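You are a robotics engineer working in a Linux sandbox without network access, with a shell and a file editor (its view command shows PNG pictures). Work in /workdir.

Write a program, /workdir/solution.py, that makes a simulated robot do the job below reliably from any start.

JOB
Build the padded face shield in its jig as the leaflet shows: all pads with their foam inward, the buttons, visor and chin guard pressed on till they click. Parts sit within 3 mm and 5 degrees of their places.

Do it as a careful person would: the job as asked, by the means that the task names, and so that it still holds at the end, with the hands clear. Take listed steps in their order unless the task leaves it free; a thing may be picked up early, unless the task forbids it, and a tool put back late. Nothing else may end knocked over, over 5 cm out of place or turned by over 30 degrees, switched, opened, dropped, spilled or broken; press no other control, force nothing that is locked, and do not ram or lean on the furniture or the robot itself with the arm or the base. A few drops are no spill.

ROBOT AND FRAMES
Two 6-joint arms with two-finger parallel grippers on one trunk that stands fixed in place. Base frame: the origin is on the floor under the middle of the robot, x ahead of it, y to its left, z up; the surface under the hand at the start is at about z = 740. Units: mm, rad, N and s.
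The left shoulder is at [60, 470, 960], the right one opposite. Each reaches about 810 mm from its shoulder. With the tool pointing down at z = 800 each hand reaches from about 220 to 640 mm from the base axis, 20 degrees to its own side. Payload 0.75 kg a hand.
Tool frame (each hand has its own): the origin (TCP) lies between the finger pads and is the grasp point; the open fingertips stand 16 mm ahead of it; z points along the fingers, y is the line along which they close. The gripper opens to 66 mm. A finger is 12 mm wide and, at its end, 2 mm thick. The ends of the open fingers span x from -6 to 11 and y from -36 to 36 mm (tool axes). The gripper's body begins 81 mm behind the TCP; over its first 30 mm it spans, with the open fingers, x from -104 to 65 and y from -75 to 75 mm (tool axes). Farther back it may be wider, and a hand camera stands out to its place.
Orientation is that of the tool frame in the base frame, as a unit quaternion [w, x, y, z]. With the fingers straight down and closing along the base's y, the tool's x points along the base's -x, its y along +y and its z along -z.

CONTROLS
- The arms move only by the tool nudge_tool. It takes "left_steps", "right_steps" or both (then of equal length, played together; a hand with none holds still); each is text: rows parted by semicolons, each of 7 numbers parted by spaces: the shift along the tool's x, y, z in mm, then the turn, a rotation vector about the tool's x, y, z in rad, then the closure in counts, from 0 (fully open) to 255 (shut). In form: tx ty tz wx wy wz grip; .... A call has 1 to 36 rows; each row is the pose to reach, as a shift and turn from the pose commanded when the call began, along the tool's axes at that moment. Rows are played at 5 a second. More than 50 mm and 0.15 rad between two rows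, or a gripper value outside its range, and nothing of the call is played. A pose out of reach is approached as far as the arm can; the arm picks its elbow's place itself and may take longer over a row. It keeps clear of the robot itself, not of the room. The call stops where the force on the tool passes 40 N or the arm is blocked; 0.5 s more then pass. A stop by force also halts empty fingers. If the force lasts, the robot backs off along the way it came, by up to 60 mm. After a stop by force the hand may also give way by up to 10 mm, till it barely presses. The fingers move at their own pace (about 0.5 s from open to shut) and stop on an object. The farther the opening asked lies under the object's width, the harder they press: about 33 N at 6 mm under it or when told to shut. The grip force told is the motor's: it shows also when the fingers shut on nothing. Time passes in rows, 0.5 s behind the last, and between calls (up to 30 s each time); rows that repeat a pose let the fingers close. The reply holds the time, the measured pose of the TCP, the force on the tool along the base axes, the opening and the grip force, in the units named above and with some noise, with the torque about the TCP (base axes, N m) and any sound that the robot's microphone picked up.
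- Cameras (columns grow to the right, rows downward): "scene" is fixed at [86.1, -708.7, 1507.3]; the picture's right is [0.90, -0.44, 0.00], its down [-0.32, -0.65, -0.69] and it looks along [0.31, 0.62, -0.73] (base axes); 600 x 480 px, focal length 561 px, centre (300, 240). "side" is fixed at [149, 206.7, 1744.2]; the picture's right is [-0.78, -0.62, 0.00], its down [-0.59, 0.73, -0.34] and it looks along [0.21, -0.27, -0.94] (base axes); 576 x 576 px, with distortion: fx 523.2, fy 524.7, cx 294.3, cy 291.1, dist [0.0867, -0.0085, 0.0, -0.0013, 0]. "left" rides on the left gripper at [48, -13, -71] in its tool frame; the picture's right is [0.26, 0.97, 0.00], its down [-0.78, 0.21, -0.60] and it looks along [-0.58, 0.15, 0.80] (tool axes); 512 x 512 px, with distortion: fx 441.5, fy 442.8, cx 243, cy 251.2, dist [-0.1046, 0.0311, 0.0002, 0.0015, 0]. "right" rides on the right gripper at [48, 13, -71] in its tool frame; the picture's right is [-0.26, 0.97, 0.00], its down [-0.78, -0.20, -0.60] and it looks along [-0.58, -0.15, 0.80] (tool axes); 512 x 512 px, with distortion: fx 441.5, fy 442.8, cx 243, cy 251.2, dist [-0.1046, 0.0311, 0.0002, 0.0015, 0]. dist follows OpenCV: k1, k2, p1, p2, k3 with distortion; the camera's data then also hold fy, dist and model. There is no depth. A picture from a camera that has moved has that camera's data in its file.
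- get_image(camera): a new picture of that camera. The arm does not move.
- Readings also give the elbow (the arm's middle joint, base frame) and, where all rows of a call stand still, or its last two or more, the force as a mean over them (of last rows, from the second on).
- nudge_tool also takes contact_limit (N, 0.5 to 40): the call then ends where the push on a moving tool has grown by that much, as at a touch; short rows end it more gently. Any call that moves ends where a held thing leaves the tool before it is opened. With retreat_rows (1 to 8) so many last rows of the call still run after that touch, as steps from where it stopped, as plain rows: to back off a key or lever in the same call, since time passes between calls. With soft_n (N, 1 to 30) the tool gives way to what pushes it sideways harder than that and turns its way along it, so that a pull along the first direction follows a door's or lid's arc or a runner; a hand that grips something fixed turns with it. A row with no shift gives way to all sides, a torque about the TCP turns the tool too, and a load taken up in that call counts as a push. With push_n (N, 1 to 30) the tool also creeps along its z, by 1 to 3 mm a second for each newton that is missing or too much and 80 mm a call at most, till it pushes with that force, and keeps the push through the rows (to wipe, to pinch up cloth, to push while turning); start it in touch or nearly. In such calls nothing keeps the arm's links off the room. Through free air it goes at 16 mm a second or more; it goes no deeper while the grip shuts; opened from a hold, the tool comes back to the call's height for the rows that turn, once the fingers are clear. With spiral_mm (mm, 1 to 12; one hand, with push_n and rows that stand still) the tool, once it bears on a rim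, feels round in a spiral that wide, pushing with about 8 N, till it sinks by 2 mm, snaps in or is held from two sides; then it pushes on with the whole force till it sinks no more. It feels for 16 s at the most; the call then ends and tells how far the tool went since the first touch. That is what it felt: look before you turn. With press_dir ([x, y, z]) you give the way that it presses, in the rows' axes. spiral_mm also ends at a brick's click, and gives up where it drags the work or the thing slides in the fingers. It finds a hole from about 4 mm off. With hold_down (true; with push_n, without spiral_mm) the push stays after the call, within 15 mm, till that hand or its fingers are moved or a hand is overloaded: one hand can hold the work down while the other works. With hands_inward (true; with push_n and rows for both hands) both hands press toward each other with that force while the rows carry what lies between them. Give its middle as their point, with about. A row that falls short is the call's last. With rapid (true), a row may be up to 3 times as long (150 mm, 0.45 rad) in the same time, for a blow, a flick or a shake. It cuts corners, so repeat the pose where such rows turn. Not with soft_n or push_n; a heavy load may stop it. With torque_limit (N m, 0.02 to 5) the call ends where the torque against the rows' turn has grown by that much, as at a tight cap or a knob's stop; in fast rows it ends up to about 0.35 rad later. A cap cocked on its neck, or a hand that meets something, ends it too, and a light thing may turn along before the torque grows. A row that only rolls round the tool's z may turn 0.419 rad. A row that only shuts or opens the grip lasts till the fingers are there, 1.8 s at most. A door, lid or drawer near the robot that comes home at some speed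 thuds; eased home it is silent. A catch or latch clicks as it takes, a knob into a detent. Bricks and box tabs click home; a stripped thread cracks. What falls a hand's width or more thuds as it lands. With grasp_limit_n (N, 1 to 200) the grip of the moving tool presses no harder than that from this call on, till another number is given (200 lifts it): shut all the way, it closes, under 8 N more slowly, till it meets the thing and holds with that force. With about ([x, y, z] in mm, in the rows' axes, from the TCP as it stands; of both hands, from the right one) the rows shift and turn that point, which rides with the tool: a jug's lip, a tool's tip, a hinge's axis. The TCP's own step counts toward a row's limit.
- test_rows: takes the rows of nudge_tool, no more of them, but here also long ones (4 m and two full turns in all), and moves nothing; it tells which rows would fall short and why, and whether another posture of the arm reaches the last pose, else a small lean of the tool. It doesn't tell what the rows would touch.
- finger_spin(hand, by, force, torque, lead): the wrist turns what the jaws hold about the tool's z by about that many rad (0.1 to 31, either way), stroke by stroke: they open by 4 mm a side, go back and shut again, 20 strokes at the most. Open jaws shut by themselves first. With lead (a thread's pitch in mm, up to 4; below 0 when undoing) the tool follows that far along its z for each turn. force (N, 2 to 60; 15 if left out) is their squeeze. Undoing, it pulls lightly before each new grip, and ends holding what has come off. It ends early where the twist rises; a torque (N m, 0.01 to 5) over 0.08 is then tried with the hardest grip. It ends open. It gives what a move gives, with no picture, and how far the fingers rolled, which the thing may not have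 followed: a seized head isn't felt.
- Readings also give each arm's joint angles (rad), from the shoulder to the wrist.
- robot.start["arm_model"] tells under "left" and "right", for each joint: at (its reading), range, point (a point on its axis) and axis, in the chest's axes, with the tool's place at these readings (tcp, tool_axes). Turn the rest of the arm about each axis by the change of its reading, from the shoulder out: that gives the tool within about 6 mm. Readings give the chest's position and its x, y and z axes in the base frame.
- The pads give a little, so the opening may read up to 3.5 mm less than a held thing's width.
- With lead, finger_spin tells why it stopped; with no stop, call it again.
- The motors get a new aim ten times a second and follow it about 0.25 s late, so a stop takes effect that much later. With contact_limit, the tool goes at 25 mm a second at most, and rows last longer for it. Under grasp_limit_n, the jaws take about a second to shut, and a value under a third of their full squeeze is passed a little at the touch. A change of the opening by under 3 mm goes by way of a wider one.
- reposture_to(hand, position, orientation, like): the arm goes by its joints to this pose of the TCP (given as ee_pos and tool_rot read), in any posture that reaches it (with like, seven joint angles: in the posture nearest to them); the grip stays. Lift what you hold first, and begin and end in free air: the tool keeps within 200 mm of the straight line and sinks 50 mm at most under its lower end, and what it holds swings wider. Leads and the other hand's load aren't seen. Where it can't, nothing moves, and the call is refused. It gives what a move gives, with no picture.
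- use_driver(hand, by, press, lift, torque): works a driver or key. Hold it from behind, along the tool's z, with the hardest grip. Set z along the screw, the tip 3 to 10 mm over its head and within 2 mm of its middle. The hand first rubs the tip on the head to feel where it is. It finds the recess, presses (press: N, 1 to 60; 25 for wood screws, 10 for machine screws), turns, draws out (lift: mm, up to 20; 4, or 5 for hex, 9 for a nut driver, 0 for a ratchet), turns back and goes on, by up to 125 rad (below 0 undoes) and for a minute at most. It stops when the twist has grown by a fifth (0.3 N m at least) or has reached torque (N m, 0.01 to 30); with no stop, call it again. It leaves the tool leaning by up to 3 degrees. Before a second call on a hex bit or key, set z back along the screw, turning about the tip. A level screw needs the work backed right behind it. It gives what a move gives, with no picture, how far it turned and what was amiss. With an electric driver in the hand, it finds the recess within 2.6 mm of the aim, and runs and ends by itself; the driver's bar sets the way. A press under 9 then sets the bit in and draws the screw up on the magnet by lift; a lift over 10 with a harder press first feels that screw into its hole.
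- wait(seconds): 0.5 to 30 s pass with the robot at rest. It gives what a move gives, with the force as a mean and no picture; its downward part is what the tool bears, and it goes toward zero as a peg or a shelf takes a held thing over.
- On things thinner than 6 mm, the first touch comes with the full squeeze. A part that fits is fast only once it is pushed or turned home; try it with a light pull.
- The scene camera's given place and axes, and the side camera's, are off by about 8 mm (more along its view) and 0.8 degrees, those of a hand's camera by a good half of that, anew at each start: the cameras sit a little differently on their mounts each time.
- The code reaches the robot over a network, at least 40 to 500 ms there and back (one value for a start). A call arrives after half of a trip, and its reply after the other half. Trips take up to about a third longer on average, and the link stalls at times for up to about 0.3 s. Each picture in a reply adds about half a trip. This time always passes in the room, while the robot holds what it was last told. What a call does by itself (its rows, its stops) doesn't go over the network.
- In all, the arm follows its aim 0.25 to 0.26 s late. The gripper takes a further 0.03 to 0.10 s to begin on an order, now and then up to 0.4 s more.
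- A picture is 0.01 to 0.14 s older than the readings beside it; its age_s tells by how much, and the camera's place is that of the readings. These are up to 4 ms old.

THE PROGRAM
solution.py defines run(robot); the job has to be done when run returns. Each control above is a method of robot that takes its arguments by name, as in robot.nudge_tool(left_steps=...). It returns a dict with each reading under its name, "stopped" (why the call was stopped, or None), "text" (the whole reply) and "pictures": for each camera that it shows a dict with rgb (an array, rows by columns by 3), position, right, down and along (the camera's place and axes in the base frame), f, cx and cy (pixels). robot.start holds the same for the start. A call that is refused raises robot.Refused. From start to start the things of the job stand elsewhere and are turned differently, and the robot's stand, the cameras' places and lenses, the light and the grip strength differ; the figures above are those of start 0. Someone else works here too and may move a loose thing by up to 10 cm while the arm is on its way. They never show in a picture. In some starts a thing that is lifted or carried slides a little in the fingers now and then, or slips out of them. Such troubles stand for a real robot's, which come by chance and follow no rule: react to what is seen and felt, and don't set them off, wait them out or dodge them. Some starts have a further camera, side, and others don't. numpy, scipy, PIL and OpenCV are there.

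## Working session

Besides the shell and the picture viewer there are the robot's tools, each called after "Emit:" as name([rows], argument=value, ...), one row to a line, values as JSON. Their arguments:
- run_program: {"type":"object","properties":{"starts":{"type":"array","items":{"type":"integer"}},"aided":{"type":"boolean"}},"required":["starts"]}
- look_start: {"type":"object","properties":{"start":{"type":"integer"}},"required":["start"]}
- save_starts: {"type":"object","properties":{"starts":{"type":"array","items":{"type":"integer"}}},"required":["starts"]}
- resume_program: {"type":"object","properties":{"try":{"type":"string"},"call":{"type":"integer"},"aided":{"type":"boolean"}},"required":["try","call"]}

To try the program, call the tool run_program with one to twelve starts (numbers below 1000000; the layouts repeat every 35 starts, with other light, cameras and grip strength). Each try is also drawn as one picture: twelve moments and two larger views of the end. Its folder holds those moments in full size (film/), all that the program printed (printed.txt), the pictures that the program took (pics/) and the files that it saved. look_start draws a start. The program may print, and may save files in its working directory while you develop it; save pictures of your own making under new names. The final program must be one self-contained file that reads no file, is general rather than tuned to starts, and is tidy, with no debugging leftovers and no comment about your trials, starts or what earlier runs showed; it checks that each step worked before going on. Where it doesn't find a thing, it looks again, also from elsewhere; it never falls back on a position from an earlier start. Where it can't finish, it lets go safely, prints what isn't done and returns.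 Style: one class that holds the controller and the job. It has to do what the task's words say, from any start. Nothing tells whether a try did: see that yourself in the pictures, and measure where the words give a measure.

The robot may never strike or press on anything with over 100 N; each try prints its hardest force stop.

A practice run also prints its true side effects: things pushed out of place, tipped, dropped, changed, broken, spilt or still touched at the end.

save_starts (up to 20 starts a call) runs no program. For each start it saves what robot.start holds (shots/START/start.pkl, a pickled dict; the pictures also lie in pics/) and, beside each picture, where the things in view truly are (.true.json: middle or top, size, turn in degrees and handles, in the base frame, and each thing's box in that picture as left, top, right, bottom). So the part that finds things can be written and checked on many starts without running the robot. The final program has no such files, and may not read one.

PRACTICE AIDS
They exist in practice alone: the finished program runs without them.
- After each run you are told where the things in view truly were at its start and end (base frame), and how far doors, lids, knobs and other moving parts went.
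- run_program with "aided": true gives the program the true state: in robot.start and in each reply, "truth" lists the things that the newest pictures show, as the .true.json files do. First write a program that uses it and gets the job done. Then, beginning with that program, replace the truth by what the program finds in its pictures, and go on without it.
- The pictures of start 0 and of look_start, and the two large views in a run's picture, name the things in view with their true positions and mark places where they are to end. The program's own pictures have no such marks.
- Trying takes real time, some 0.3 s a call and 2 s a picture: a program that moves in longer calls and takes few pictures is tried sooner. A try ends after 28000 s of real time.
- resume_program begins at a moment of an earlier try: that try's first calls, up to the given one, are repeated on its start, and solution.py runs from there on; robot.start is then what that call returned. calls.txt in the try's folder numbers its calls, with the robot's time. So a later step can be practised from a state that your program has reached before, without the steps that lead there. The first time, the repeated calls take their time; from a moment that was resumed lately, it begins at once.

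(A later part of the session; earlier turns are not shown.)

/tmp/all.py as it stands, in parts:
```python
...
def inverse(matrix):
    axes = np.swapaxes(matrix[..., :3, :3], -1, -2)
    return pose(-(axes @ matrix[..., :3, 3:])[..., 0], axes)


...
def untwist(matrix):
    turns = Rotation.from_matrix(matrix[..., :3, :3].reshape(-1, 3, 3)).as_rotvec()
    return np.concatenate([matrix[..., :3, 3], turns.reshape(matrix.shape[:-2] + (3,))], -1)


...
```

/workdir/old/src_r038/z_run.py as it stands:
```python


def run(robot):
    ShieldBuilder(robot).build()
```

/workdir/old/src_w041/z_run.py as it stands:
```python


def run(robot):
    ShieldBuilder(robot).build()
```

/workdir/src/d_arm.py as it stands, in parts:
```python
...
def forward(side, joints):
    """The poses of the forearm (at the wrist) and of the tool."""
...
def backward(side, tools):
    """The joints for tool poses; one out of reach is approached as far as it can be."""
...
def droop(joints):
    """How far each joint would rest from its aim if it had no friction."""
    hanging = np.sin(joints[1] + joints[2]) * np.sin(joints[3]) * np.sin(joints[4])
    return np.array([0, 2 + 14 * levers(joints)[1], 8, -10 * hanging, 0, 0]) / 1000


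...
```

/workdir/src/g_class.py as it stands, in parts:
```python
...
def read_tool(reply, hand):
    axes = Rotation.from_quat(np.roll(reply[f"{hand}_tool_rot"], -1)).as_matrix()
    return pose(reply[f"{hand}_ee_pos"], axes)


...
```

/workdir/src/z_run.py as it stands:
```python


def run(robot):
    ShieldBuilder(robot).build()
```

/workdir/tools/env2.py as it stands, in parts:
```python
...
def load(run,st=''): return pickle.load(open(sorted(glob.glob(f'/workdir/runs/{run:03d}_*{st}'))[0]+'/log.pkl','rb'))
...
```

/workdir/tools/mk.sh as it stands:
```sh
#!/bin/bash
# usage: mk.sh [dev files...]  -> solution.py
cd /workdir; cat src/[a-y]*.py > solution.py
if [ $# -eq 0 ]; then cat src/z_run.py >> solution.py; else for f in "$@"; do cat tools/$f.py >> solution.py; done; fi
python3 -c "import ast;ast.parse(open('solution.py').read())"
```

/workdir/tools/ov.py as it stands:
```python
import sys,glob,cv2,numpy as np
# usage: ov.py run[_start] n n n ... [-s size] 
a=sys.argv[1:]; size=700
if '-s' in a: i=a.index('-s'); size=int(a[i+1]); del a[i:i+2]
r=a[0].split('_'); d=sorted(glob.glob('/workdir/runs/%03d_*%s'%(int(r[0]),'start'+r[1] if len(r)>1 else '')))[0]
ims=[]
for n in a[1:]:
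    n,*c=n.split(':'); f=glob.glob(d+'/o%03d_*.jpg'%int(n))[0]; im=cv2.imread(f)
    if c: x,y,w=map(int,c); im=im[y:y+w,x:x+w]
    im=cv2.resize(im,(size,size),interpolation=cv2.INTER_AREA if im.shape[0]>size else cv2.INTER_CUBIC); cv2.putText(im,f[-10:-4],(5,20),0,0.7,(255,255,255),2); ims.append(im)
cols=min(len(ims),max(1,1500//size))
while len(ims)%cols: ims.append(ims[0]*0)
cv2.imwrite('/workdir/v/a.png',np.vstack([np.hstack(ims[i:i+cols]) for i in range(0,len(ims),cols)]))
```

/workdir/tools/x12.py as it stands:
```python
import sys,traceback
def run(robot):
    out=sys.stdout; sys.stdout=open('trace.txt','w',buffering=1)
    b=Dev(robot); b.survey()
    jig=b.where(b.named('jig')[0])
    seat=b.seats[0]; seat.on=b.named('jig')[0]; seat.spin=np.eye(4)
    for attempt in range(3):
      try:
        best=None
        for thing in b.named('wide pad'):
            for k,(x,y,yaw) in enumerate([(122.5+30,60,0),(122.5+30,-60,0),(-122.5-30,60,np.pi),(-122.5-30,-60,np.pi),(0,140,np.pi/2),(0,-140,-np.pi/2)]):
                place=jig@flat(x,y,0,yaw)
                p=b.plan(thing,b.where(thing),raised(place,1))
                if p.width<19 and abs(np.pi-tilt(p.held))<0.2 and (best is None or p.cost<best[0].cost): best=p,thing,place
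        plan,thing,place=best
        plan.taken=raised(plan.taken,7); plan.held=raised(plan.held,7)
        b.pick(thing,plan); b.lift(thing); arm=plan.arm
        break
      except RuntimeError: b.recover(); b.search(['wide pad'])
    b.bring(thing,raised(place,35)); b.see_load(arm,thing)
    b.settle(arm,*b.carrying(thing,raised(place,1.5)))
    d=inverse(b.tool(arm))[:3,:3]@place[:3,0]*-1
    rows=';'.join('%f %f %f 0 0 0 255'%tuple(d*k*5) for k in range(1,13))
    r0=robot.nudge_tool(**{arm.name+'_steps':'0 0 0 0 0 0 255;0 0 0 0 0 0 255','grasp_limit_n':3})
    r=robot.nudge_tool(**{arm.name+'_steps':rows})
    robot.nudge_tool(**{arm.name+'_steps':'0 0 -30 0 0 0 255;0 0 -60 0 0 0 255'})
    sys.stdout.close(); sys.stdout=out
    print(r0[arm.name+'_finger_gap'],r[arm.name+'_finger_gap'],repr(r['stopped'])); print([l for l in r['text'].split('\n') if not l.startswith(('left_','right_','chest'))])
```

```bash
cd /workdir; awk '/#829 =====/{f=1} /#941/{f=0} f' runs/042_start8/trace.txt | grep -E "^ pic|temple pad|push|frame" | cut -c1-130 | head -90
```

```text
   #829 ===== temple pad left cost 1.5 w 18.0 lean 0 cant 0 skew 0 [281. -39.]
 pic o177_l #833 (280.3 -35.7 800.8 | -0.1 0.0 yaw -151.2) gap 40.0
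     temple pad ok  share 0.97 n 66 surprise 1.5 [ 0.3  0.3 -0.7] [-0.2  0.1  0.2]
     frame ok  share 1.00 n 44 surprise 1.8 [0.1 0.1 0.3] [ 0.1 -0.  -0. ]
 pic o178_l #843 (282.4 -36.0 760.7 | 0.3 0.5 yaw -150.7) gap 40.0
     temple pad ok  share 0.82 n 51 surprise 0.5 [ 0.1  0.1 -0.1] [-0.   0.  -0.2]
      push 0   #845 (190.6 142.9 22.1 | 0.1 0.1 yaw -151.0) doubt 0.92 sdz 0.9 F [ 2.  -5.6 -7. ] gap 17.2
 pic o179_l #846 (282.7 -37.2 793.5 | 0.1 0.3 yaw -151.0) gap 17.2
     temple pad ok  share 0.95 n 39 surprise 1.7 [-0.5  0.5 -0.3] [-0.   0.  -0.9]
 pic o180_l #850 (468.7 96.0 798.5 | -0.4 0.6 yaw 1.0) gap 17.1
     frame ok  share 1.00 n 34 surprise 0.3 [-0.4  0.1 -0.1] [-0.  -0.  -0.1]
     temple pad ok  share 0.89 n 50 surprise 4.5 [-0.2 -0.2  0.8] [-0.1 -0.4  0.5]
 pic o181_r #852 (473.5 -81.4 888.5 | 44.2 17.3 yaw -127.9) gap 66.0
     frame ok  share 0.84 n 157 surprise 5.2 [ 0.1  0.2 -0.6] [-0.3 -0.4  0. ]
     temple pad ok  share 0.85 n 34 surprise 6.4 [ 1.   0.  -0.3] [0.  0.4 0.1]
      push 0   #853 (-0.8 -0.2 19.6 | -0.6 -0.1 yaw 0.0) doubt 0.32 sdz 0.4 F [-2.2  1.7  2.9] gap 17.1
      push 0   #854 (0.7 -1.5 20.2 | -1.0 -0.6 yaw -0.0) doubt 0.36 sdz 0.5 F [-4.8  5.2 -1.6] gap 17.1
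      push 0   #855 (0.2 -0.4 20.2 | -0.7 -0.6 yaw 0.0) doubt 0.37 sdz 0.5 F [-0.6 -0.3 -0.7] gap 17.1
      push 0   #856 (-0.3 0.2 13.7 | -0.6 -0.6 yaw 0.0) doubt 0.41 sdz 0.5 F [-5.1  5.1  3.3] gap 17.1
 pic o182_l #857 (468.8 94.8 784.2 | -0.3 0.8 yaw 0.5) gap 17.1
     frame ok  share 0.92 n 36 surprise 3.1 [-0.6  0.4 -0. ] [-0.  -0.  -0.1]
     temple pad ok  share 0.92 n 55 surprise 1.8 [-0.1 -0.1  0.1] [ 0.  -0.2  0.1]
 pic o183_r #858 (474.6 -81.4 888.2 | 44.3 17.6 yaw -128.0) gap 66.0
     frame ok  share 0.86 n 154 surprise 5.1 [ 0.2  0.4 -0.2] [-0.  -0.1 -0.1]
     temple pad ok  share 0.92 n 35 surprise 1.5 [-0.3 -0.   0.1] [-0.  -0.2 -0.1]
      push 0   #859 (-0.4 0.1 13.6 | -0.8 -1.1 yaw 0.2) doubt 0.24 sdz 0.3 F [-1.3  0.9 -2.4] gap 17.1
      push 0   #860 (-0.5 0.4 13.1 | -0.7 -1.0 yaw 0.0) doubt 0.26 sdz 0.3 F [ 1.8 -3.2 -2.1] gap 17.1
      push 0   #861 (-0.1 0.1 13.2 | -0.8 -1.0 yaw 0.0) doubt 0.27 sdz 0.3 F [-1.8  1.1 -2.8] gap 17.1
      push 0   #862 (-0.2 0.1 13.4 | -0.8 -1.0 yaw 0.0) doubt 0.28 sdz 0.3 F [-4.4  4.  -2.5] gap 17.1
      push 0   #863 (-0.2 0.1 13.6 | -0.8 -1.0 yaw 0.0) doubt 0.28 sdz 0.3 F [-5.1  5.  -1.6] gap 17.1
      push 0   #864 (-1.1 0.6 13.9 | -0.7 -0.8 yaw -0.3) doubt 0.30 sdz 0.3 F [ 1.3 -2.2  3.3] gap 17.1
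      push 3   #865 (-0.6 -0.2 10.4 | -0.9 -1.1 yaw -0.1) doubt 0.32 sdz 0.4 F [0.1 0.1 3.7] gap 17.1
      push 0   #866 (-0.4 -0.3 9.2 | -1.0 -1.2 yaw -0.1) doubt 0.34 sdz 0.4 F [-12.9  12.    2.3] gap 17.1
      push 0   #867 (-0.5 -0.3 8.3 | -1.1 -1.4 yaw -0.1) doubt 0.37 sdz 0.4 F [-12.   12.3   3.1] gap 17.1
      push 3   #868 (-0.5 -0.1 7.5 | -1.0 -1.5 yaw -0.1) doubt 0.37 sdz 0.4 F [ 1.7 -2.5  4.4] gap 17.1
      push 0   #869 (-0.2 0.2 12.1 | -1.1 -1.7 yaw -0.1) doubt 0.85 sdz 0.5 F [ 6.3 -5.6 -6.4] gap 17.1
 pic o184_l #871 (469.5 95.5 801.0 | 0.5 0.1 yaw 0.2) gap 17.1
     frame ok  share 1.00 n 31 surprise 7.7 [ 1.2  0.9 -0.2] [0.  0.  0.9]
     temple pad ok  share 0.85 n 40 surprise 0.4 [0. 0. 0.] [ 0.2 -0.7  0.1]
 pic o185_r #873 (471.6 -50.2 832.4 | -10.3 41.6 yaw -69.9) gap 66.0
     frame ok  share 0.80 n 110 surprise 20.4 [ 0.7  0.8 -1.5] [ 0.5 -0.8  0.1]
     temple pad ok  share 1.00 n 54 surprise 19.2 [0.8 0.1 1.6] [ 0.1 -0.  -0. ]
      push 0   #874 (0.6 -1.5 17.6 | -0.3 -1.1 yaw -0.2) doubt 0.34 sdz 0.3 F [-11.4   9.6   2.8] gap 17.1
      push 0   #875 (-0.8 -0.5 18.4 | -0.0 -0.9 yaw -0.2) doubt 0.35 sdz 0.3 F [-1.1  0.1 -1. ] gap 17.1
      push 0   #876 (-0.9 -0.4 18.6 | -0.0 -0.7 yaw -0.2) doubt 0.36 sdz 0.3 F [-1.2  0.9 -1.1] gap 17.1
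      push 0   #877 (-1.1 0.2 15.4 | 0.1 -0.7 yaw -0.1) doubt 0.38 sdz 0.4 F [-4.1  3.1  3.6] gap 17.1
      push 0   #878 (-0.1 -1.3 15.4 | -0.3 -1.2 yaw -0.0) doubt 0.40 sdz 0.4 F [-1.6  1.7 -1.9] gap 17.1
      push 0   #879 (-0.4 -0.9 15.7 | -0.1 -1.1 yaw -0.0) doubt 0.41 sdz 0.4 F [ 0.4 -0.7 -1.8] gap 17.1
 pic o186_l #880 (468.6 96.8 786.0 | -0.1 0.4 yaw 1.1) gap 17.1
     frame ok  share 0.95 n 38 surprise 3.0 [-0.2  0.2  0.5] [0.  0.1 0.1]
     temple pad ok  share 0.84 n 47 surprise 2.5 [-0.1  0.  -0.1] [ 0.2 -0.3  0.1]
 pic o187_r #881 (471.6 -50.0 834.6 | -10.1 41.6 yaw -70.1) gap 66.0
     frame ok  share 0.73 n 90 surprise 7.1 [ 0.3  0.1 -0.5] [ 0.1 -0.2  0. ]
     temple pad ok  share 1.00 n 57 surprise 3.9 [-0.2 -0.  -0.5] [-0.   0.1  0. ]
      push 0   #882 (-2.3 0.6 14.7 | 0.4 -1.0 yaw -0.0) doubt 0.21 sdz 0.2 F [-4.3  3.   3.1] gap 17.1
      push 0   #883 (-0.3 0.0 13.2 | -0.8 -0.9 yaw -0.0) doubt 0.32 sdz 0.3 F [-12.2  11.5   2.2] gap 17.1
      push 0   #884 (-0.2 -0.2 13.5 | -0.9 -1.0 yaw -0.2) doubt 0.33 sdz 0.3 F [-6.8  7.7 -1.3] gap 17.1
      push 0   #885 (-0.5 -0.1 14.1 | -0.9 -1.0 yaw -0.0) doubt 0.34 sdz 0.3 F [-8.   6.7 -1. ] gap 17.1
      push 0   #886 (-1.0 0.4 16.2 | -0.9 -1.0 yaw 0.2) doubt 0.37 sdz 0.4 F [-7.8  8.1 -0.9] gap 17.1
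      push 0   #887 (-0.4 0.0 14.7 | -0.9 -1.1 yaw -0.3) doubt 0.39 sdz 0.4 F [-4.4  3.5  4.1] gap 17.1
      push 0   #888 (-0.4 -0.1 14.3 | -0.9 -1.1 yaw -0.3) doubt 0.39 sdz 0.4 F [-9.1  7.7  2.5] gap 17.1
      push 3   #889 (-0.4 -0.2 13.0 | -0.9 -1.2 yaw -0.2) doubt 0.40 sdz 0.4 F [ 1.  -2.6  3.1] gap 17.1
      push 3   #890 (-0.6 0.3 12.0 | -0.9 -1.2 yaw -0.2) doubt 0.41 sdz 0.4 F [ 1.4 -2.1  3.8] gap 17.1
      push 0   #891 (-1.1 0.6 16.0 | -1.0 -1.5 yaw -0.2) doubt 0.86 sdz 0.5 F [ 1.  -0.8 -6.6] gap 17.1
      push 0   #892 (-0.7 2.0 20.6 | 0.5 -0.4 yaw -0.1) doubt 0.91 sdz 0.6 F [ 16.3 -15.5  -5. ] gap 17.1
      push 0   #893 (-0.8 0.8 23.3 | 0.1 -0.5 yaw -0.2) doubt 0.92 sdz 0.6 F [-9.5  6.4 -0.8] gap 17.1
      push 0   #894 (-0.2 0.6 20.0 | 0.1 -0.7 yaw -0.1) doubt 0.93 sdz 0.6 F [-7.4  7.4  2.3] gap 17.1
      push 0   #895 (-0.9 1.1 13.5 | 0.1 -0.6 yaw -0.2) doubt 0.93 sdz 0.6 F [-4.   4.3  3. ] gap 17.1
      push 0   #896 (-0.5 0.7 15.9 | -0.3 -0.9 yaw -0.1) doubt 0.94 sdz 0.6 F [-8.9  9.4 -1.3] gap 17.1
      push 0   #897 (-1.2 1.4 18.1 | -0.2 -1.0 yaw -0.2) doubt 0.95 sdz 0.6 F [-9.9  8.5 -0.8] gap 17.1
 pic o188_l #898 (469.1 94.8 788.4 | -0.4 0.1 yaw 1.0) gap 17.1
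     frame ok  share 0.98 n 40 surprise 0.3 [0.1 0.2 0.2] [ 0.   0.1 -0. ]
     temple pad ok  share 0.87 n 48 surprise 0.9 [-0.  -0.   0.1] [ 0.  -0.   0.1]
 pic o189_r #899 (471.6 -49.9 838.0 | -10.4 41.6 yaw -69.8) gap 66.0
     frame ok  share 0.73 n 88 surprise 6.8 [ 0.3 -0.  -0.5] [ 0.1 -0.3  0. ]
     temple pad ok  share 1.00 n 55 surprise 1.5 [-0.2 -0.1  0.3] [ 0.   0.1 -0. ]
      push 0   #900 (-2.5 3.0 14.6 | 0.2 -0.5 yaw -0.1) doubt 0.24 sdz 0.3 F [ 2.1 -1.5  3.2] gap 17.1
      push 0   #901 (0.8 0.2 14.3 | -0.6 -1.4 yaw -0.0) doubt 0.31 sdz 0.3 F [-4.4  3.  -2. ] gap 17.1
      push 0   #902 (0.8 0.2 14.6 | -0.6 -1.3 yaw -0.1) doubt 0.33 sdz 0.3 F [-2.2  1.9 -1.9] gap 17.1
      push 0   #903 (-1.3 1.6 16.8 | -0.4 -1.1 yaw -0.2) doubt 0.35 sdz 0.4 F [-8.9  8.5 -0.9] gap 17.1
      push 0   #904 (-0.7 1.2 13.7 | -0.5 -1.2 yaw -0.2) doubt 0.37 sdz 0.4 F [-6.9  7.1  3. ] gap 17.1
      push 0   #905 (-0.4 0.9 12.3 | -0.6 -1.3 yaw -0.2) doubt 0.38 sdz 0.4 F [-9.9  8.9  2.3] gap 17.1
      push 0   #906 (-0.3 1.0 13.9 | -0.7 -1.5 yaw 0.2) doubt 0.40 sdz 0.4 F [-8.3  6.9 -0.6] gap 17.1
      push 3   #907 (-0.2 1.3 12.9 | -0.7 -1.6 yaw -0.3) doubt 0.42 sdz 0.4 F [ 1.1 -1.1  4.1] gap 17.1
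      push 3   #908 (0.5 0.2 9.3 | -1.0 -1.8 yaw -0.3) doubt 0.43 sdz 0.4 F [-7.5  7.4  2.7] gap 17.1
      push 0   #909 (1.0 0.2 5.6 | -1.1 -1.9 yaw -0.1) doubt 0.44 sdz 0.4 F [-11.7  11.3   3.3] gap 17.1
      push 0   #910 (-1.0 0.1 4.2 | 0.2 0.1 yaw -0.2) doubt 0.55 sdz 0.6 F [ 15.7 -14.3  -6.4] gap 17.1
      push 0   #911 (-0.6 0.0 1.6 | 0.2 -0.1 yaw -0.2) doubt 0.56 sdz 0.6 F [-10.9   9.9   2.1] gap 17.1
      push 0   #912 (-0.6 0.1 -0.3 | 0.2 -0.1 yaw -0.2) doubt 0.56 sdz 0.6 F [-10.2   8.6   4.2] gap 17.1
      push 0   #913 (-0.7 0.3 2.0 | 0.1 -0.3 yaw -0.2) doubt 0.57 sdz 0.6 F [ 6.4 -5.5 -1.1] gap 17.1
```

```bash
cd /workdir; awk '/#913/{f=1} /#927/{f=0} f' runs/042_start8/trace.txt | grep -E "^ pic|temple pad|push|frame" | cut -c1-130 | head -30; rm -f v/a.png; python3 tools/ov.py 42_8 188 189 190 191 -s 700
```

```text
      push 0   #913 (-0.7 0.3 2.0 | 0.1 -0.3 yaw -0.2) doubt 0.57 sdz 0.6 F [ 6.4 -5.5 -1.1] gap 17.1
      push 3   #914 (-0.9 0.7 -0.5 | 0.3 -0.3 yaw -0.1) doubt 0.58 sdz 0.6 F [ 1.8 -2.8  5.7] gap 17.1
      push 3   #915 (-0.3 0.0 0.4 | -0.0 -0.5 yaw -0.1) doubt 0.59 sdz 0.6 F [ 0.9 -0.7  0.3] gap 17.1
      push 3   #916 (0.0 -0.1 0.9 | -0.1 -0.7 yaw -0.1) doubt 0.59 sdz 0.6 F [-4.3  4.  -2.1] gap 17.1
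      push 3   #917 (-1.0 0.2 1.7 | -0.2 -0.3 yaw -0.2) doubt 0.60 sdz 0.6 F [-9.1  8.1  1.2] gap 17.1
      push 3   #918 (0.1 -0.0 2.6 | -0.0 -1.1 yaw 0.2) doubt 0.61 sdz 0.6 F [ 0.1 -0.2 -2.9] gap 17.1
      push 3   #919 (-2.5 0.1 2.9 | -0.1 -0.3 yaw -0.1) doubt 0.62 sdz 0.6 F [-8.9  7.2  1.5] gap 17.1
      push 3   #920 (6.8 0.1 3.6 | -1.3 -1.6 yaw -0.4) doubt 0.63 sdz 0.6 F [ 0.   1.4 -0.6] gap 17.1
      push 3   #921 (-5.1 0.3 5.0 | 0.1 -0.1 yaw -0.0) doubt 0.65 sdz 0.6 F [-9.7  8.3  1.5] gap 17.1
      push 3   #922 (-0.8 0.2 5.0 | 0.1 -1.3 yaw 0.1) doubt 0.66 sdz 0.7 F [-5.7  5.  -0.7] gap 17.1
      push 1   #923 (-1.1 1.4 8.7 | 0.0 -1.4 yaw 0.2) doubt 0.66 sdz 0.7 F [-9.9  8.5  1.7] gap 17.1
 pic o190_l #926 (471.0 93.6 820.6 | -0.2 0.5 yaw 1.2) gap 27.1
     frame ok  share 0.97 n 37 surprise 0.3 [-0.4 -0.3  0.2] [-0.   0.  -0.1]
     temple pad BAD share 0.49 n 29 surprise 32.8 [-4.3 -3.2 -3.6] [ 2.1 -0.9 -0.3]
     temple pad BAD share 0.55 n 33 surprise 4.1 [-5.2 -3.4 -0.9] [ 2.5 -0.6 -0.3]
   #926 refind temple pad left False 
```

View /workdir/v/a.png

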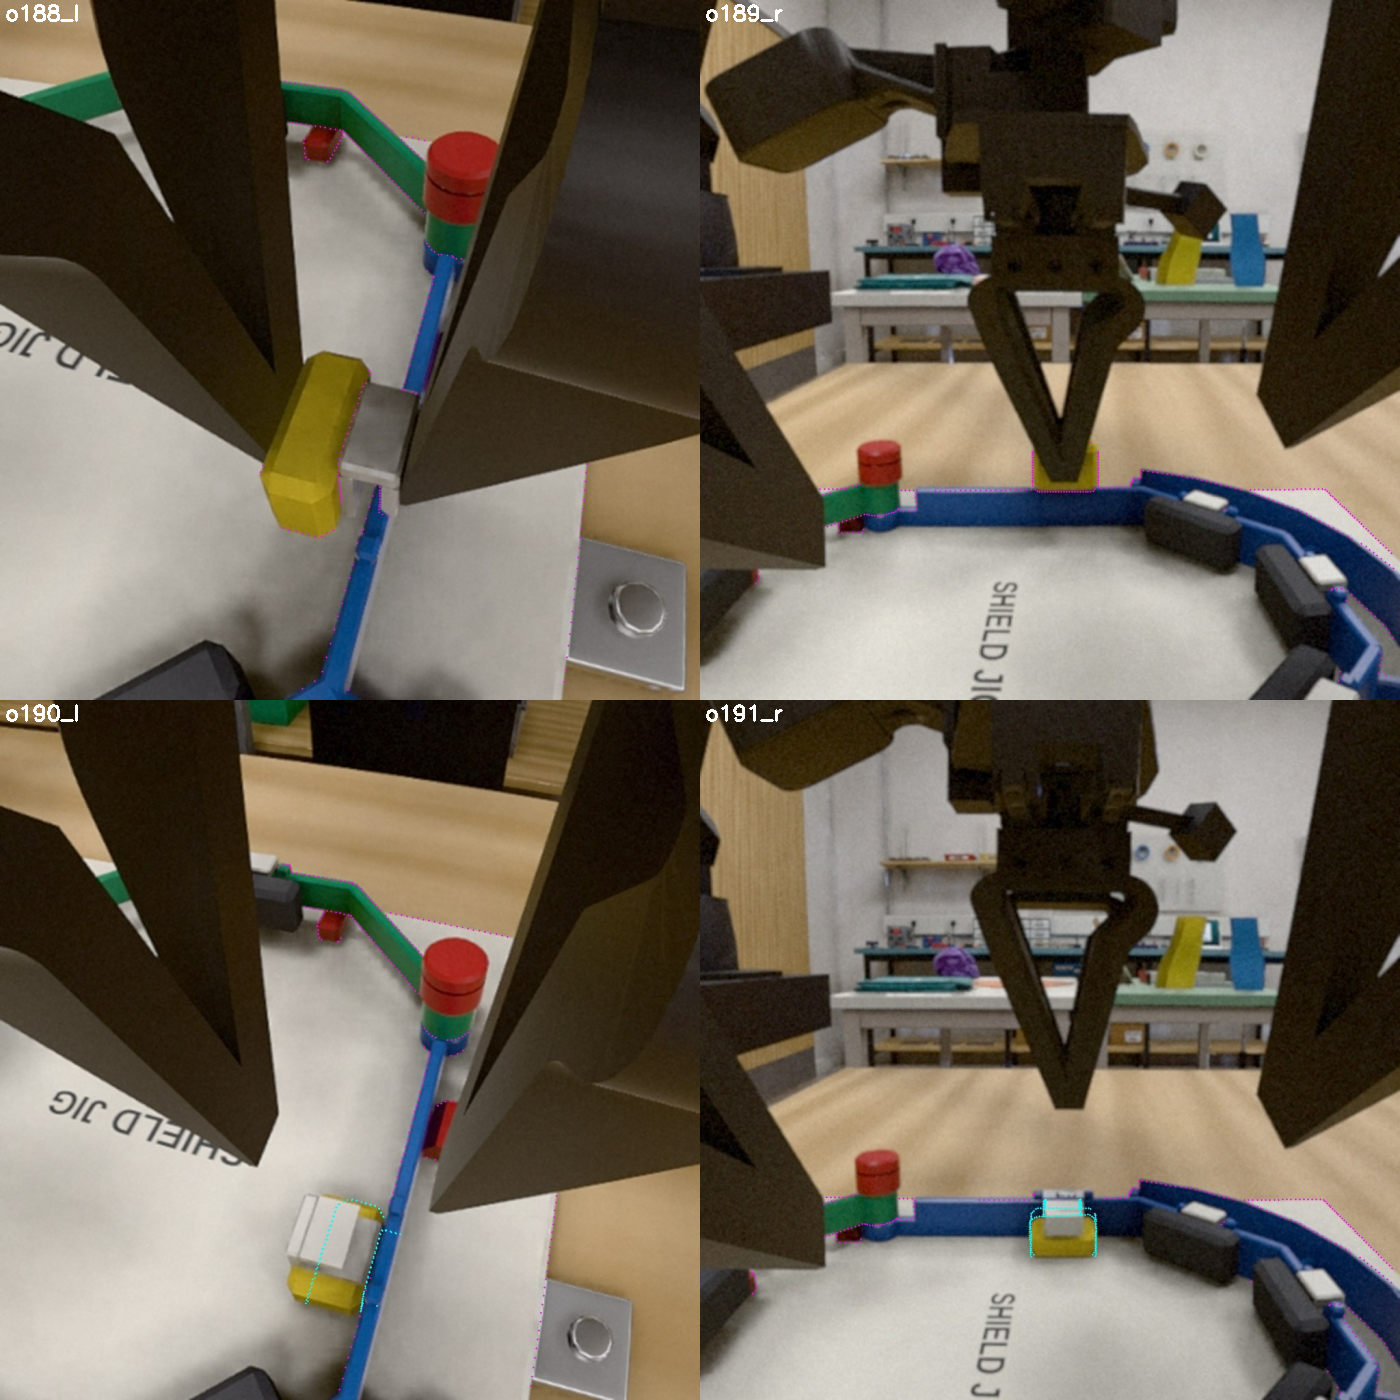

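```bash
cd /workdir; cat > /tmp/land.py <<'E'
import pickle,sys,glob,numpy as np
np.set_printoptions(suppress=True,precision=1,linewidth=200)
for d in sorted(glob.glob(sys.argv[1])):
    S=pickle.load(open(d+'/log.pkl','rb'))['steps']
    for hand in ('left','right'):
        s=[x for x in S if x[0]==hand and x[5]==0]
        if not s: continue
        n=np.array([x[7] for x in s]); e=np.array([x[4]-x[1]-x[2] for x in s])*1000
        step=int(sys.argv[2]) if len(sys.argv)>2 else 10000
        for a in range(0,n.max(),step):
            m=(n>=a)&(n<a+step)
            if m.sum()>5: print(d[5:],hand,a,m.sum(),'median',np.median(e[m],0),'mad',np.median(abs(e[m]),0))
E
python3 /tmp/land.py runs/042_start8 100 | grep left; python3 - <<'E'
import pickle,numpy as np
np.set_printoptions(suppress=True,precision=1,linewidth=200)
S=pickle.load(open('/workdir/runs/042_start8/log.pkl','rb'))['steps']
for x in S:
    if 909<=x[7]<=923: print(x[7],'push',x[5],'chg',x[2]*1e3,'got',(x[4]-x[1])*1e3,'aim-q',(x[3]-x[4])*1e3)
print(x[1].round(2))
E
```

```text
042_start8 left 0 34 median [ 0.1  0.1 -1.  -0.2  1.2  0.3] mad [0.4 1.3 2.4 1.4 4.2 1.8]
042_start8 left 100 47 median [ 0.1 -0.2 -0.7 -0.7  2.   1. ] mad [0.4 1.5 1.  1.4 2.7 1.9]
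042_start8 left 200 23 median [ 0.1 -0.2 -0.7  0.1  0.5  0.4] mad [0.4 1.7 3.2 1.2 2.2 1.3]
042_start8 left 300 15 median [ 0.2  0.9 -2.9 -0.1  3.4  2.9] mad [0.4 1.7 3.1 1.8 3.4 3. ]
042_start8 left 400 21 median [ 0.  -0.1 -0.7 -0.1  2.4 -0.9] mad [0.3 1.4 2.2 1.4 4.2 1.6]
042_start8 left 500 40 median [-0.2 -2.  -1.3 -0.8  3.6  0.4] mad [0.6 2.5 2.5 1.7 3.9 2.3]
042_start8 left 600 36 median [-0.2 -0.6 -1.8 -1.4  3.5 -3.2] mad [0.5 1.7 2.  2.1 3.6 3.5]
042_start8 left 700 51 median [-0.1 -0.6 -1.4 -0.9  2.1 -2.1] mad [0.3 1.3 1.7 1.8 3.6 2.3]
042_start8 left 800 43 median [-0.1  0.3 -2.5 -0.3  2.5 -1.5] mad [0.3 1.  2.9 1.4 3.6 1.7]
042_start8 left 900 21 median [-0.   0.2 -3.5 -1.5  6.5 -1. ] mad [0.5 1.4 3.5 1.8 6.5 1.6]
042_start8 left 1100 62 median [-0.1 -0.1 -3.2 -0.   5.4 -1. ] mad [0.4 1.3 3.5 1.6 5.4 1.6]
042_start8 left 1200 60 median [-0.1 -1.  -3.7 -0.2  5.8 -1.3] mad [0.3 3.  4.1 1.1 5.8 1.9]
042_start8 left 1300 74 median [-0.1 -1.7 -3.5  0.   6.4 -0.4] mad [0.2 2.4 3.5 1.1 6.4 1.3]
042_start8 left 1400 62 median [ 0.  -0.9 -4.5  0.   6.6 -0.1] mad [0.6 2.8 4.5 1.5 6.6 1.7]
042_start8 left 1500 59 median [ 0.1 -0.7 -6.1 -0.1  5.8 -0.3] mad [0.3 3.1 6.1 1.2 5.8 0.8]
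042_start8 left 1600 67 median [-0.1 -1.3 -2.9 -0.3  4.4 -0.1] mad [0.3 2.  2.9 1.2 4.4 1.3]
042_start8 left 1700 59 median [-0.2 -0.3 -3.6 -0.3  6.1 -0.3] mad [0.4 1.9 4.1 1.4 6.1 1.1]
042_start8 left 1800 50 median [ 0.1 -0.3 -2.8 -0.6  4.9  0.6] mad [0.5 2.1 2.9 1.8 5.1 2.2]
042_start8 left 1900 18 median [-0.   1.1 -3.6 -0.1  6.5  1.8] mad [0.3 2.  3.8 1.7 6.5 2.2]
042_start8 left 2000 18 median [-0.1  0.1 -4.8  1.7  8.  -0.6] mad [0.4 1.9 4.8 2.8 8.  4.3]
909 push 0 chg [-0.   6.  -0.   1.8 -9.6  4.6] got [ 0.5  7.4 -1.4 -0.  -3.1  2.6] aim-q [-0.5 -9.6 -6.6  3.4 -9.9  4. ]
910 push 0 chg [ -0.  -25.2  62.8  -4.2 -74.4   4.5] got [  0.6 -28.4  61.4  -8.6 -72.8   3.5] aim-q [ -0.6 -38.    0.4   2.1  -5.    3. ]
911 push 0 chg [-0.   6.3  0.   2.9 -2.5  2.4] got [-0.8  5.7 -1.9  2.9 -0.9 -1.8] aim-q [ 0.8 -7.4 -6.1  1.6 -4.7  6. ]
912 push 0 chg [-0.   6.3  0.   2.  -4.   2.6] got [ 0.1  3.6 -0.3 -0.  -3.3  0.3] aim-q [-0.1 -5.3 -7.7  3.6 -4.   4.2]
913 push 0 chg [-0.   0.   0.   1.8  2.3  2.5] got [ 0.2 -0.8 -6.6  0.1 10.2 -0.2] aim-q [ -0.2 -22.7  -1.4   3.3  -4.8   4.6]
914 push 3 chg [-0.   6.3 -0.   1.2 -3.   3.2] got [-0.8  3.8  1.3  3.  -7.9  0.3] aim-q [ 0.8 -0.6 -6.6  0.6  1.1  4.8]
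915 push 3 chg [-0.  -0.  -0.  -0.   5.2 -0. ] got [ 0.4  0.9 -5.2 -1.6 11.3  0.7] aim-q [ -0.4 -19.5  -0.1   2.1  -3.3  -0.8]
916 push 3 chg [-0.   0.  -0.   9.7  9.3 -0. ] got [-0.3  1.8 -5.4  1.4  7.8 -1. ] aim-q [  0.3 -20.4   0.1  10.9   4.3   1. ]
917 push 3 chg [-0.   0.   0.  -8.1 -8.6  4.9] got [ 1.8 -1.5  0.2 -7.4 -3.   2.5] aim-q [ -1.8 -17.1  -5.5  -2.3  -9.6   4.3]
918 push 3 chg [-0.   0.  -0.  18.6 18.9 -0. ] got [-3.7  1.2 -6.1 13.5 12.2 -0.9] aim-q [  3.7 -19.8   0.8   8.    9.6   0.9]
919 push 3 chg [ -0.   -0.   -0.  -15.6 -15.1   1.8] got [  1.3  -0.5   0.2 -11.9  -8.5  -0.2] aim-q [ -1.3 -18.2  -5.6  -5.3 -10.7   3.8]
920 push 3 chg [11.2  0.  -0.  -0.  30.8 14. ] got [11.6  0.2 -2.3  0.3 33.5  6.8] aim-q [  2.4 -18.8  -3.    0.3   0.1   9.1]
921 push 3 chg [-16.8   0.   -0.   -0.  -43.4 -10.4] got [-15.1   0.5  -6.9   1.4 -29.4  -9.2] aim-q [ -4.5 -19.2   1.6  -0.7 -18.4  -3.3]
922 push 3 chg [-0.   0.   0.  16.3 17.4 -0. ] got [-0.2  0.2 -0.6 14.6 14.9 -3.6] aim-q [  0.2 -18.8  -4.7   4.4   5.4   3.5]
923 push 1.5 chg [0. 0. 0. 0. 0. 0.] got [  1.1   0.9 -15.    0.2  16.9   2.7] aim-q [ -1.1 -22.    8.3  -0.1 -17.3  -2.7]
[ 0.1 -0.4  2.   0.   1.6  0.2]
```

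```bash
cd /workdir; cat > /tmp/land2.py <<'E'
import pickle,sys,glob,numpy as np
np.set_printoptions(suppress=True,precision=1,linewidth=200)
for d in sorted(glob.glob('runs/039_start*')+glob.glob('runs/04[12]_start*')):
    S=pickle.load(open(d+'/log.pkl','rb'))['steps']; out=[]
    for hand in ('left','right'):
        s=[x for x in S if x[0]==hand and x[5]==0]
        if len(s)<40: continue
        e=np.array([x[4]-x[1]-x[2] for x in s])*1000
        out.append(hand[0]+' '+' '.join('(%4.1f %4.1f)'%tuple(np.median(p,0)[[2,4]]) for p in np.array_split(e,4)))
    print('%-13s'%d[5:],' | '.join(out))
E
python3 /tmp/land2.py
```

```text
039_start140  l ( 0.0 -0.2) ( 0.2  0.1) (-2.1  2.7) (-2.8  4.0) | r ( 0.8 -1.5) ( 1.4 -2.0) ( 1.3 -2.1) ( 1.2 -0.1)
039_start141  l (-0.4 -0.9) (-0.1  0.2) (-1.0  1.0) (-0.9  0.6) | r (-0.2 -0.8) (-0.2  0.4) ( 1.6  2.2) ( 2.7 -0.9)
039_start142  l (-0.7 -0.4) (-1.1  1.6) (-2.2  0.2) (-1.1  1.9) | r (-0.3  0.0) ( 0.5 -0.2) ( 0.3  0.2) ( 2.6  1.0)
039_start143  l ( 0.2 -2.5) (-0.6  0.4) (-0.9  0.5) (-0.0 -0.6) | r (-1.1  0.2) (-0.1 -0.8) (-1.4  0.7) ( 1.0 -0.7)
039_start144  l ( 0.1 -0.1) (-0.1 -0.3) ( 0.3 -0.4) ( 0.5  0.5) | r (-0.2 -0.9) ( 0.5  0.8) (-0.8 -0.4) ( 0.5 -1.2)
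039_start145  l ( 5.8 -1.7) ( 2.3 -0.5) ( 0.1  0.8) ( 1.3 -0.2) | r (-0.5 -0.3) (-0.9  1.6) ( 0.1  0.2) ( 0.4  0.2)
039_start146  l (-0.0 -0.3) ( 0.6 -0.3) ( 0.1 -0.8) (-0.2  2.0) | r ( 0.4 -0.5) (-0.1 -0.4) (-0.2  0.1) ( 0.6 -0.4)
039_start147  l (-0.1  1.5) (-1.5  0.3) (-0.3  3.3) (-0.7 -0.8) | r ( 0.2 -0.1) (-0.5 -2.0) (-0.1 -1.1) (-0.5 -0.5)
039_start148  l (-0.2 -1.9) (-0.5  1.6) (-3.1  4.5) (-1.6  3.3) | r (-1.0 -0.2) (-2.3  3.0) (-0.4  0.0) ( 1.9 -1.0)
039_start149  l (-0.3  0.0) ( 2.3 -0.9) (-0.2 -0.7) (-1.8 -0.0) | r (-0.1  0.3) (-0.6  1.6) (-0.8  0.2) ( 1.5 -2.5)
039_start150  l (-0.2  1.1) (-2.1  2.6) (-0.6  0.5) (-0.2  2.8) | r ( 0.3 -0.1) ( 1.9 -0.3) ( 2.5 -2.1) ( 0.4 -0.4)
039_start151  l ( 0.0 -0.2) ( 0.2  0.0) ( 0.7  0.4) ( 2.8 -3.1) | r (-0.1  0.2) (-0.5  1.3) (-0.2  1.1) ( 0.9  2.5)
041_start0    l (-0.4 -0.3) (-1.2  0.8) ( 0.1 -2.8) (-0.4 -0.4) | r ( 0.1 -0.5) (-0.3 -1.3) ( 0.0  0.9) ( 1.6 -0.7)
041_start1    l (-0.6 -0.7) (-1.3  1.6) (-0.5  1.2) (-1.3  1.5) | r (-0.4  1.8) ( 1.0 -1.9) (-0.3  0.0) (-4.0  1.4)
041_start2    l ( 0.6 -0.1) ( 0.7 -1.5) (-0.7  0.5) ( 0.9 -0.0) | r (-0.6 -0.8) (-0.8  0.1) (-1.3  0.6) (-2.3  3.1)
041_start4    l (-0.3  0.2) (-0.7  3.9) ( 0.0  0.3) ( 1.6 -1.7) | r (-0.7  1.1) (-2.9  3.6) (-1.5  0.8) (-2.2  1.7)
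041_start5    l (-1.1 -0.6) ( 0.5  0.0) ( 1.2  0.6) ( 0.8  0.1) | r (-0.0 -2.1) (-0.1  0.8) (-0.9  1.1) (-0.3  0.6)
041_start6    l (-1.7  1.6) ( 0.6 -1.6) ( 0.4  0.7) ( 1.5 -0.9) | r (-0.1 -0.8) (-0.4  1.9) ( 0.0  1.1) (-2.0  1.5)
041_start7    l ( 1.1 -1.4) ( 0.6 -2.5) ( 0.0 -1.1) ( 0.3 -1.6)
041_start8    l (-0.1  0.6) (-0.5  1.1) ( 0.0 -0.9) ( 1.0  0.7) | r (-0.3 -2.4) ( 0.3 -1.4) ( 0.6 -2.2) (-1.6  0.2)
042_start0    l (-0.1  0.4) (-0.8  2.2) (-0.7  2.3) (-1.4 -0.2) | r (-1.3  0.5) ( 0.2 -1.0) (-0.7  1.9) (-0.8 -0.1)
042_start10   l (-1.0  2.1) (-1.1  1.1) (-4.7  2.8) (-2.4  1.1) | r (-0.4 -0.3) (-0.3 -0.3) (-1.7  2.1) ( 0.6 -0.1)
042_start11   l (-0.2 -0.7) (-0.6 -0.4) ( 0.6 -1.6) ( 0.6 -1.6) | r ( 0.2 -0.5) (-0.2 -1.2) ( 2.8 -3.1) ( 6.1 -1.0)
042_start4    l ( 0.6 -0.3) ( 0.9 -1.5) ( 1.0 -1.8) ( 0.7 -1.6) | r ( 0.1  0.6) (-1.0  2.3) ( 0.0  1.4) (-1.3  3.5)
042_start5    l (-1.2  0.4) ( 0.3  0.1) (-0.5  2.9) (-1.2  2.6) | r (-1.0  0.2) (-1.8  3.5) (-1.7  2.5) (-1.1  2.2)
042_start8    l (-1.0  2.7) (-2.4  3.9) (-4.4  6.2) (-3.2  5.1) | r (-1.0  0.3) (-0.8 -0.1) (-0.7  0.7) ( 1.0 -1.6)
```

```bash
cd /workdir; python3 - <<'E'
import pickle,numpy as np
S=pickle.load(open('/workdir/runs/042_start8/log.pkl','rb'))['steps']
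x=[x for x in S if x[7]==925][0]; print(x[0],list(x[3]))
open('tools/x20.py','w').write('''
def run(robot):
    aim=np.array(%r); side=-1
    np.set_printoptions(suppress=True,precision=1)
    def centre():
        qs=[]
        for d in ((0,1,1,1,1,1),(1,-1,1,-1,-1,1),(1,1,-1,1,-1,-1)):
            for sg in (1,-1):
                T=forward(side,np.array([aim,aim+sg*0.03*np.array(d)]))[1]; r=untwist(inverse(T[0])@T[1])
                o=robot.nudge_tool(left_steps=';'.join(' '.join('%%.5f'%%v for v in r*f)+' 150' for f in (0.5,1,1,0.5,0.2,0,0)))
                qs.append(backward(side,read_tool(o,'left'))-aim)
        print(np.mean(qs,0)*1e3, np.std(qs,0)*1e3)
    centre(); centre()
    for k in range(2):
        tool=forward(side,aim)[1]
        robot.reposture_to(hand='left',position=tool[:3,3].tolist(),like=np.insert(aim,2,0).tolist(),orientation=np.roll(Rotation.from_matrix(tool[:3,:3]).as_quat(),1).tolist())
        centre()
    print(droop(aim)*1e3)
'''%[float(v) for v in x[3]])
E
sed -n '925,927p' runs/042_start8/calls.txt | cut -c1-150; tools/mk.sh x20
```

```text
left [np.float64(0.7481487563593163), np.float64(0.8521857298566133), np.float64(0.9491528240224375), np.float64(-0.025982299522756352), np.float64(1.346835366406255), np.float64(-2.37127702147364)]
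925 1676.8 s nudge_tool
926 1677.2 s get_image
927 1678.6 s get_image
```

Emit:
resume_program(try="042_start8", call=925)

```text
start 8: the program ran to its end; ended at 1732 s after 26 calls; force stops 0; side effects: none; picture: runs/043_start8/film.png
truly, at the start (base frame, mm): shield frame middle [345.0, 297.0, 753.0], turned 72.0 degrees; back strap middle [715.0, 352.0, 747.0], turned -35.0 degrees; wide pad middle [454.0, -440.0, 749.0], turned -84.0 degrees; wide pad middle [515.0, -239.0, 749.0], turned 118.0 degrees; wide pad middle [378.0, -358.0, 749.0], turned 87.0 degrees; wide pad middle [329.0, -309.0, 749.0], turned 173.0 degrees; temple pad middle [313.0, -423.0, 749.0], turned 144.0 degrees; temple pad middle [582.0, -358.0, 749.0], turned 35.0 degrees; strap button middle [252.0, -136.0, 746.0], turned -155.0 degrees; strap button middle [504.0, 198.0, 746.0], turned -172.0 degrees; shield visor middle [626.0, -196.0, 820.0], turned 90.0 degrees; chin guard middle [346.0, -206.0, 747.0], turned -75.0 degrees; clip packet middle [410.0, -530.0, 751.0], turned -95.0 degrees
truly, at the end (base frame, mm): shield frame middle [476.0, 31.0, 761.0], turned -89.0 degrees; back strap middle [377.0, 29.0, 763.0], turned -89.0 degrees; wide pad middle [360.0, 28.0, 763.0], turned 91.0 degrees; wide pad middle [533.0, 34.0, 759.0], turned -89.0 degrees; wide pad middle [511.0, 80.0, 759.0], turned -44.0 degrees; wide pad middle [514.0, -16.0, 759.0], turned -134.0 degrees; temple pad middle [464.0, 92.0, 757.0], turned 1.0 degrees; temple pad middle [582.0, -358.0, 749.0], turned 35.0 degrees; strap button middle [395.0, -42.0, 775.0], turned -5.0 degrees; strap button middle [392.0, 101.0, 775.0], turned 153.0 degrees; shield visor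 middle [626.0, -196.0, 820.0], turned 90.0 degrees; chin guard middle [346.0, -206.0, 747.0], turned -75.0 degrees; leaflet middle [804.0, 20.0, 873.0], turned -86.0 degrees
[-2.4 25.3  0.3 -0.8  5.7 -2.6] [ 2.8 13.4  4.4  4.   7.   4.8]
[-2.6 26.9 -1.3 -0.9  5.8 -2.2] [ 2.9 14.7  8.9  4.1  5.   4.3]
[-0.3 20.3  9.2 -1.9 -0.7  1.2] [ 3.1 12.6  7.2  3.2  4.9  3.1]
[-0.4 21.3 10.2 -1.3  0.4  0.6] [ 2.4 13.6  4.1  2.6  4.6  2.2]
[ 0.  23.7  8.   0.2  0.   0. ]
```

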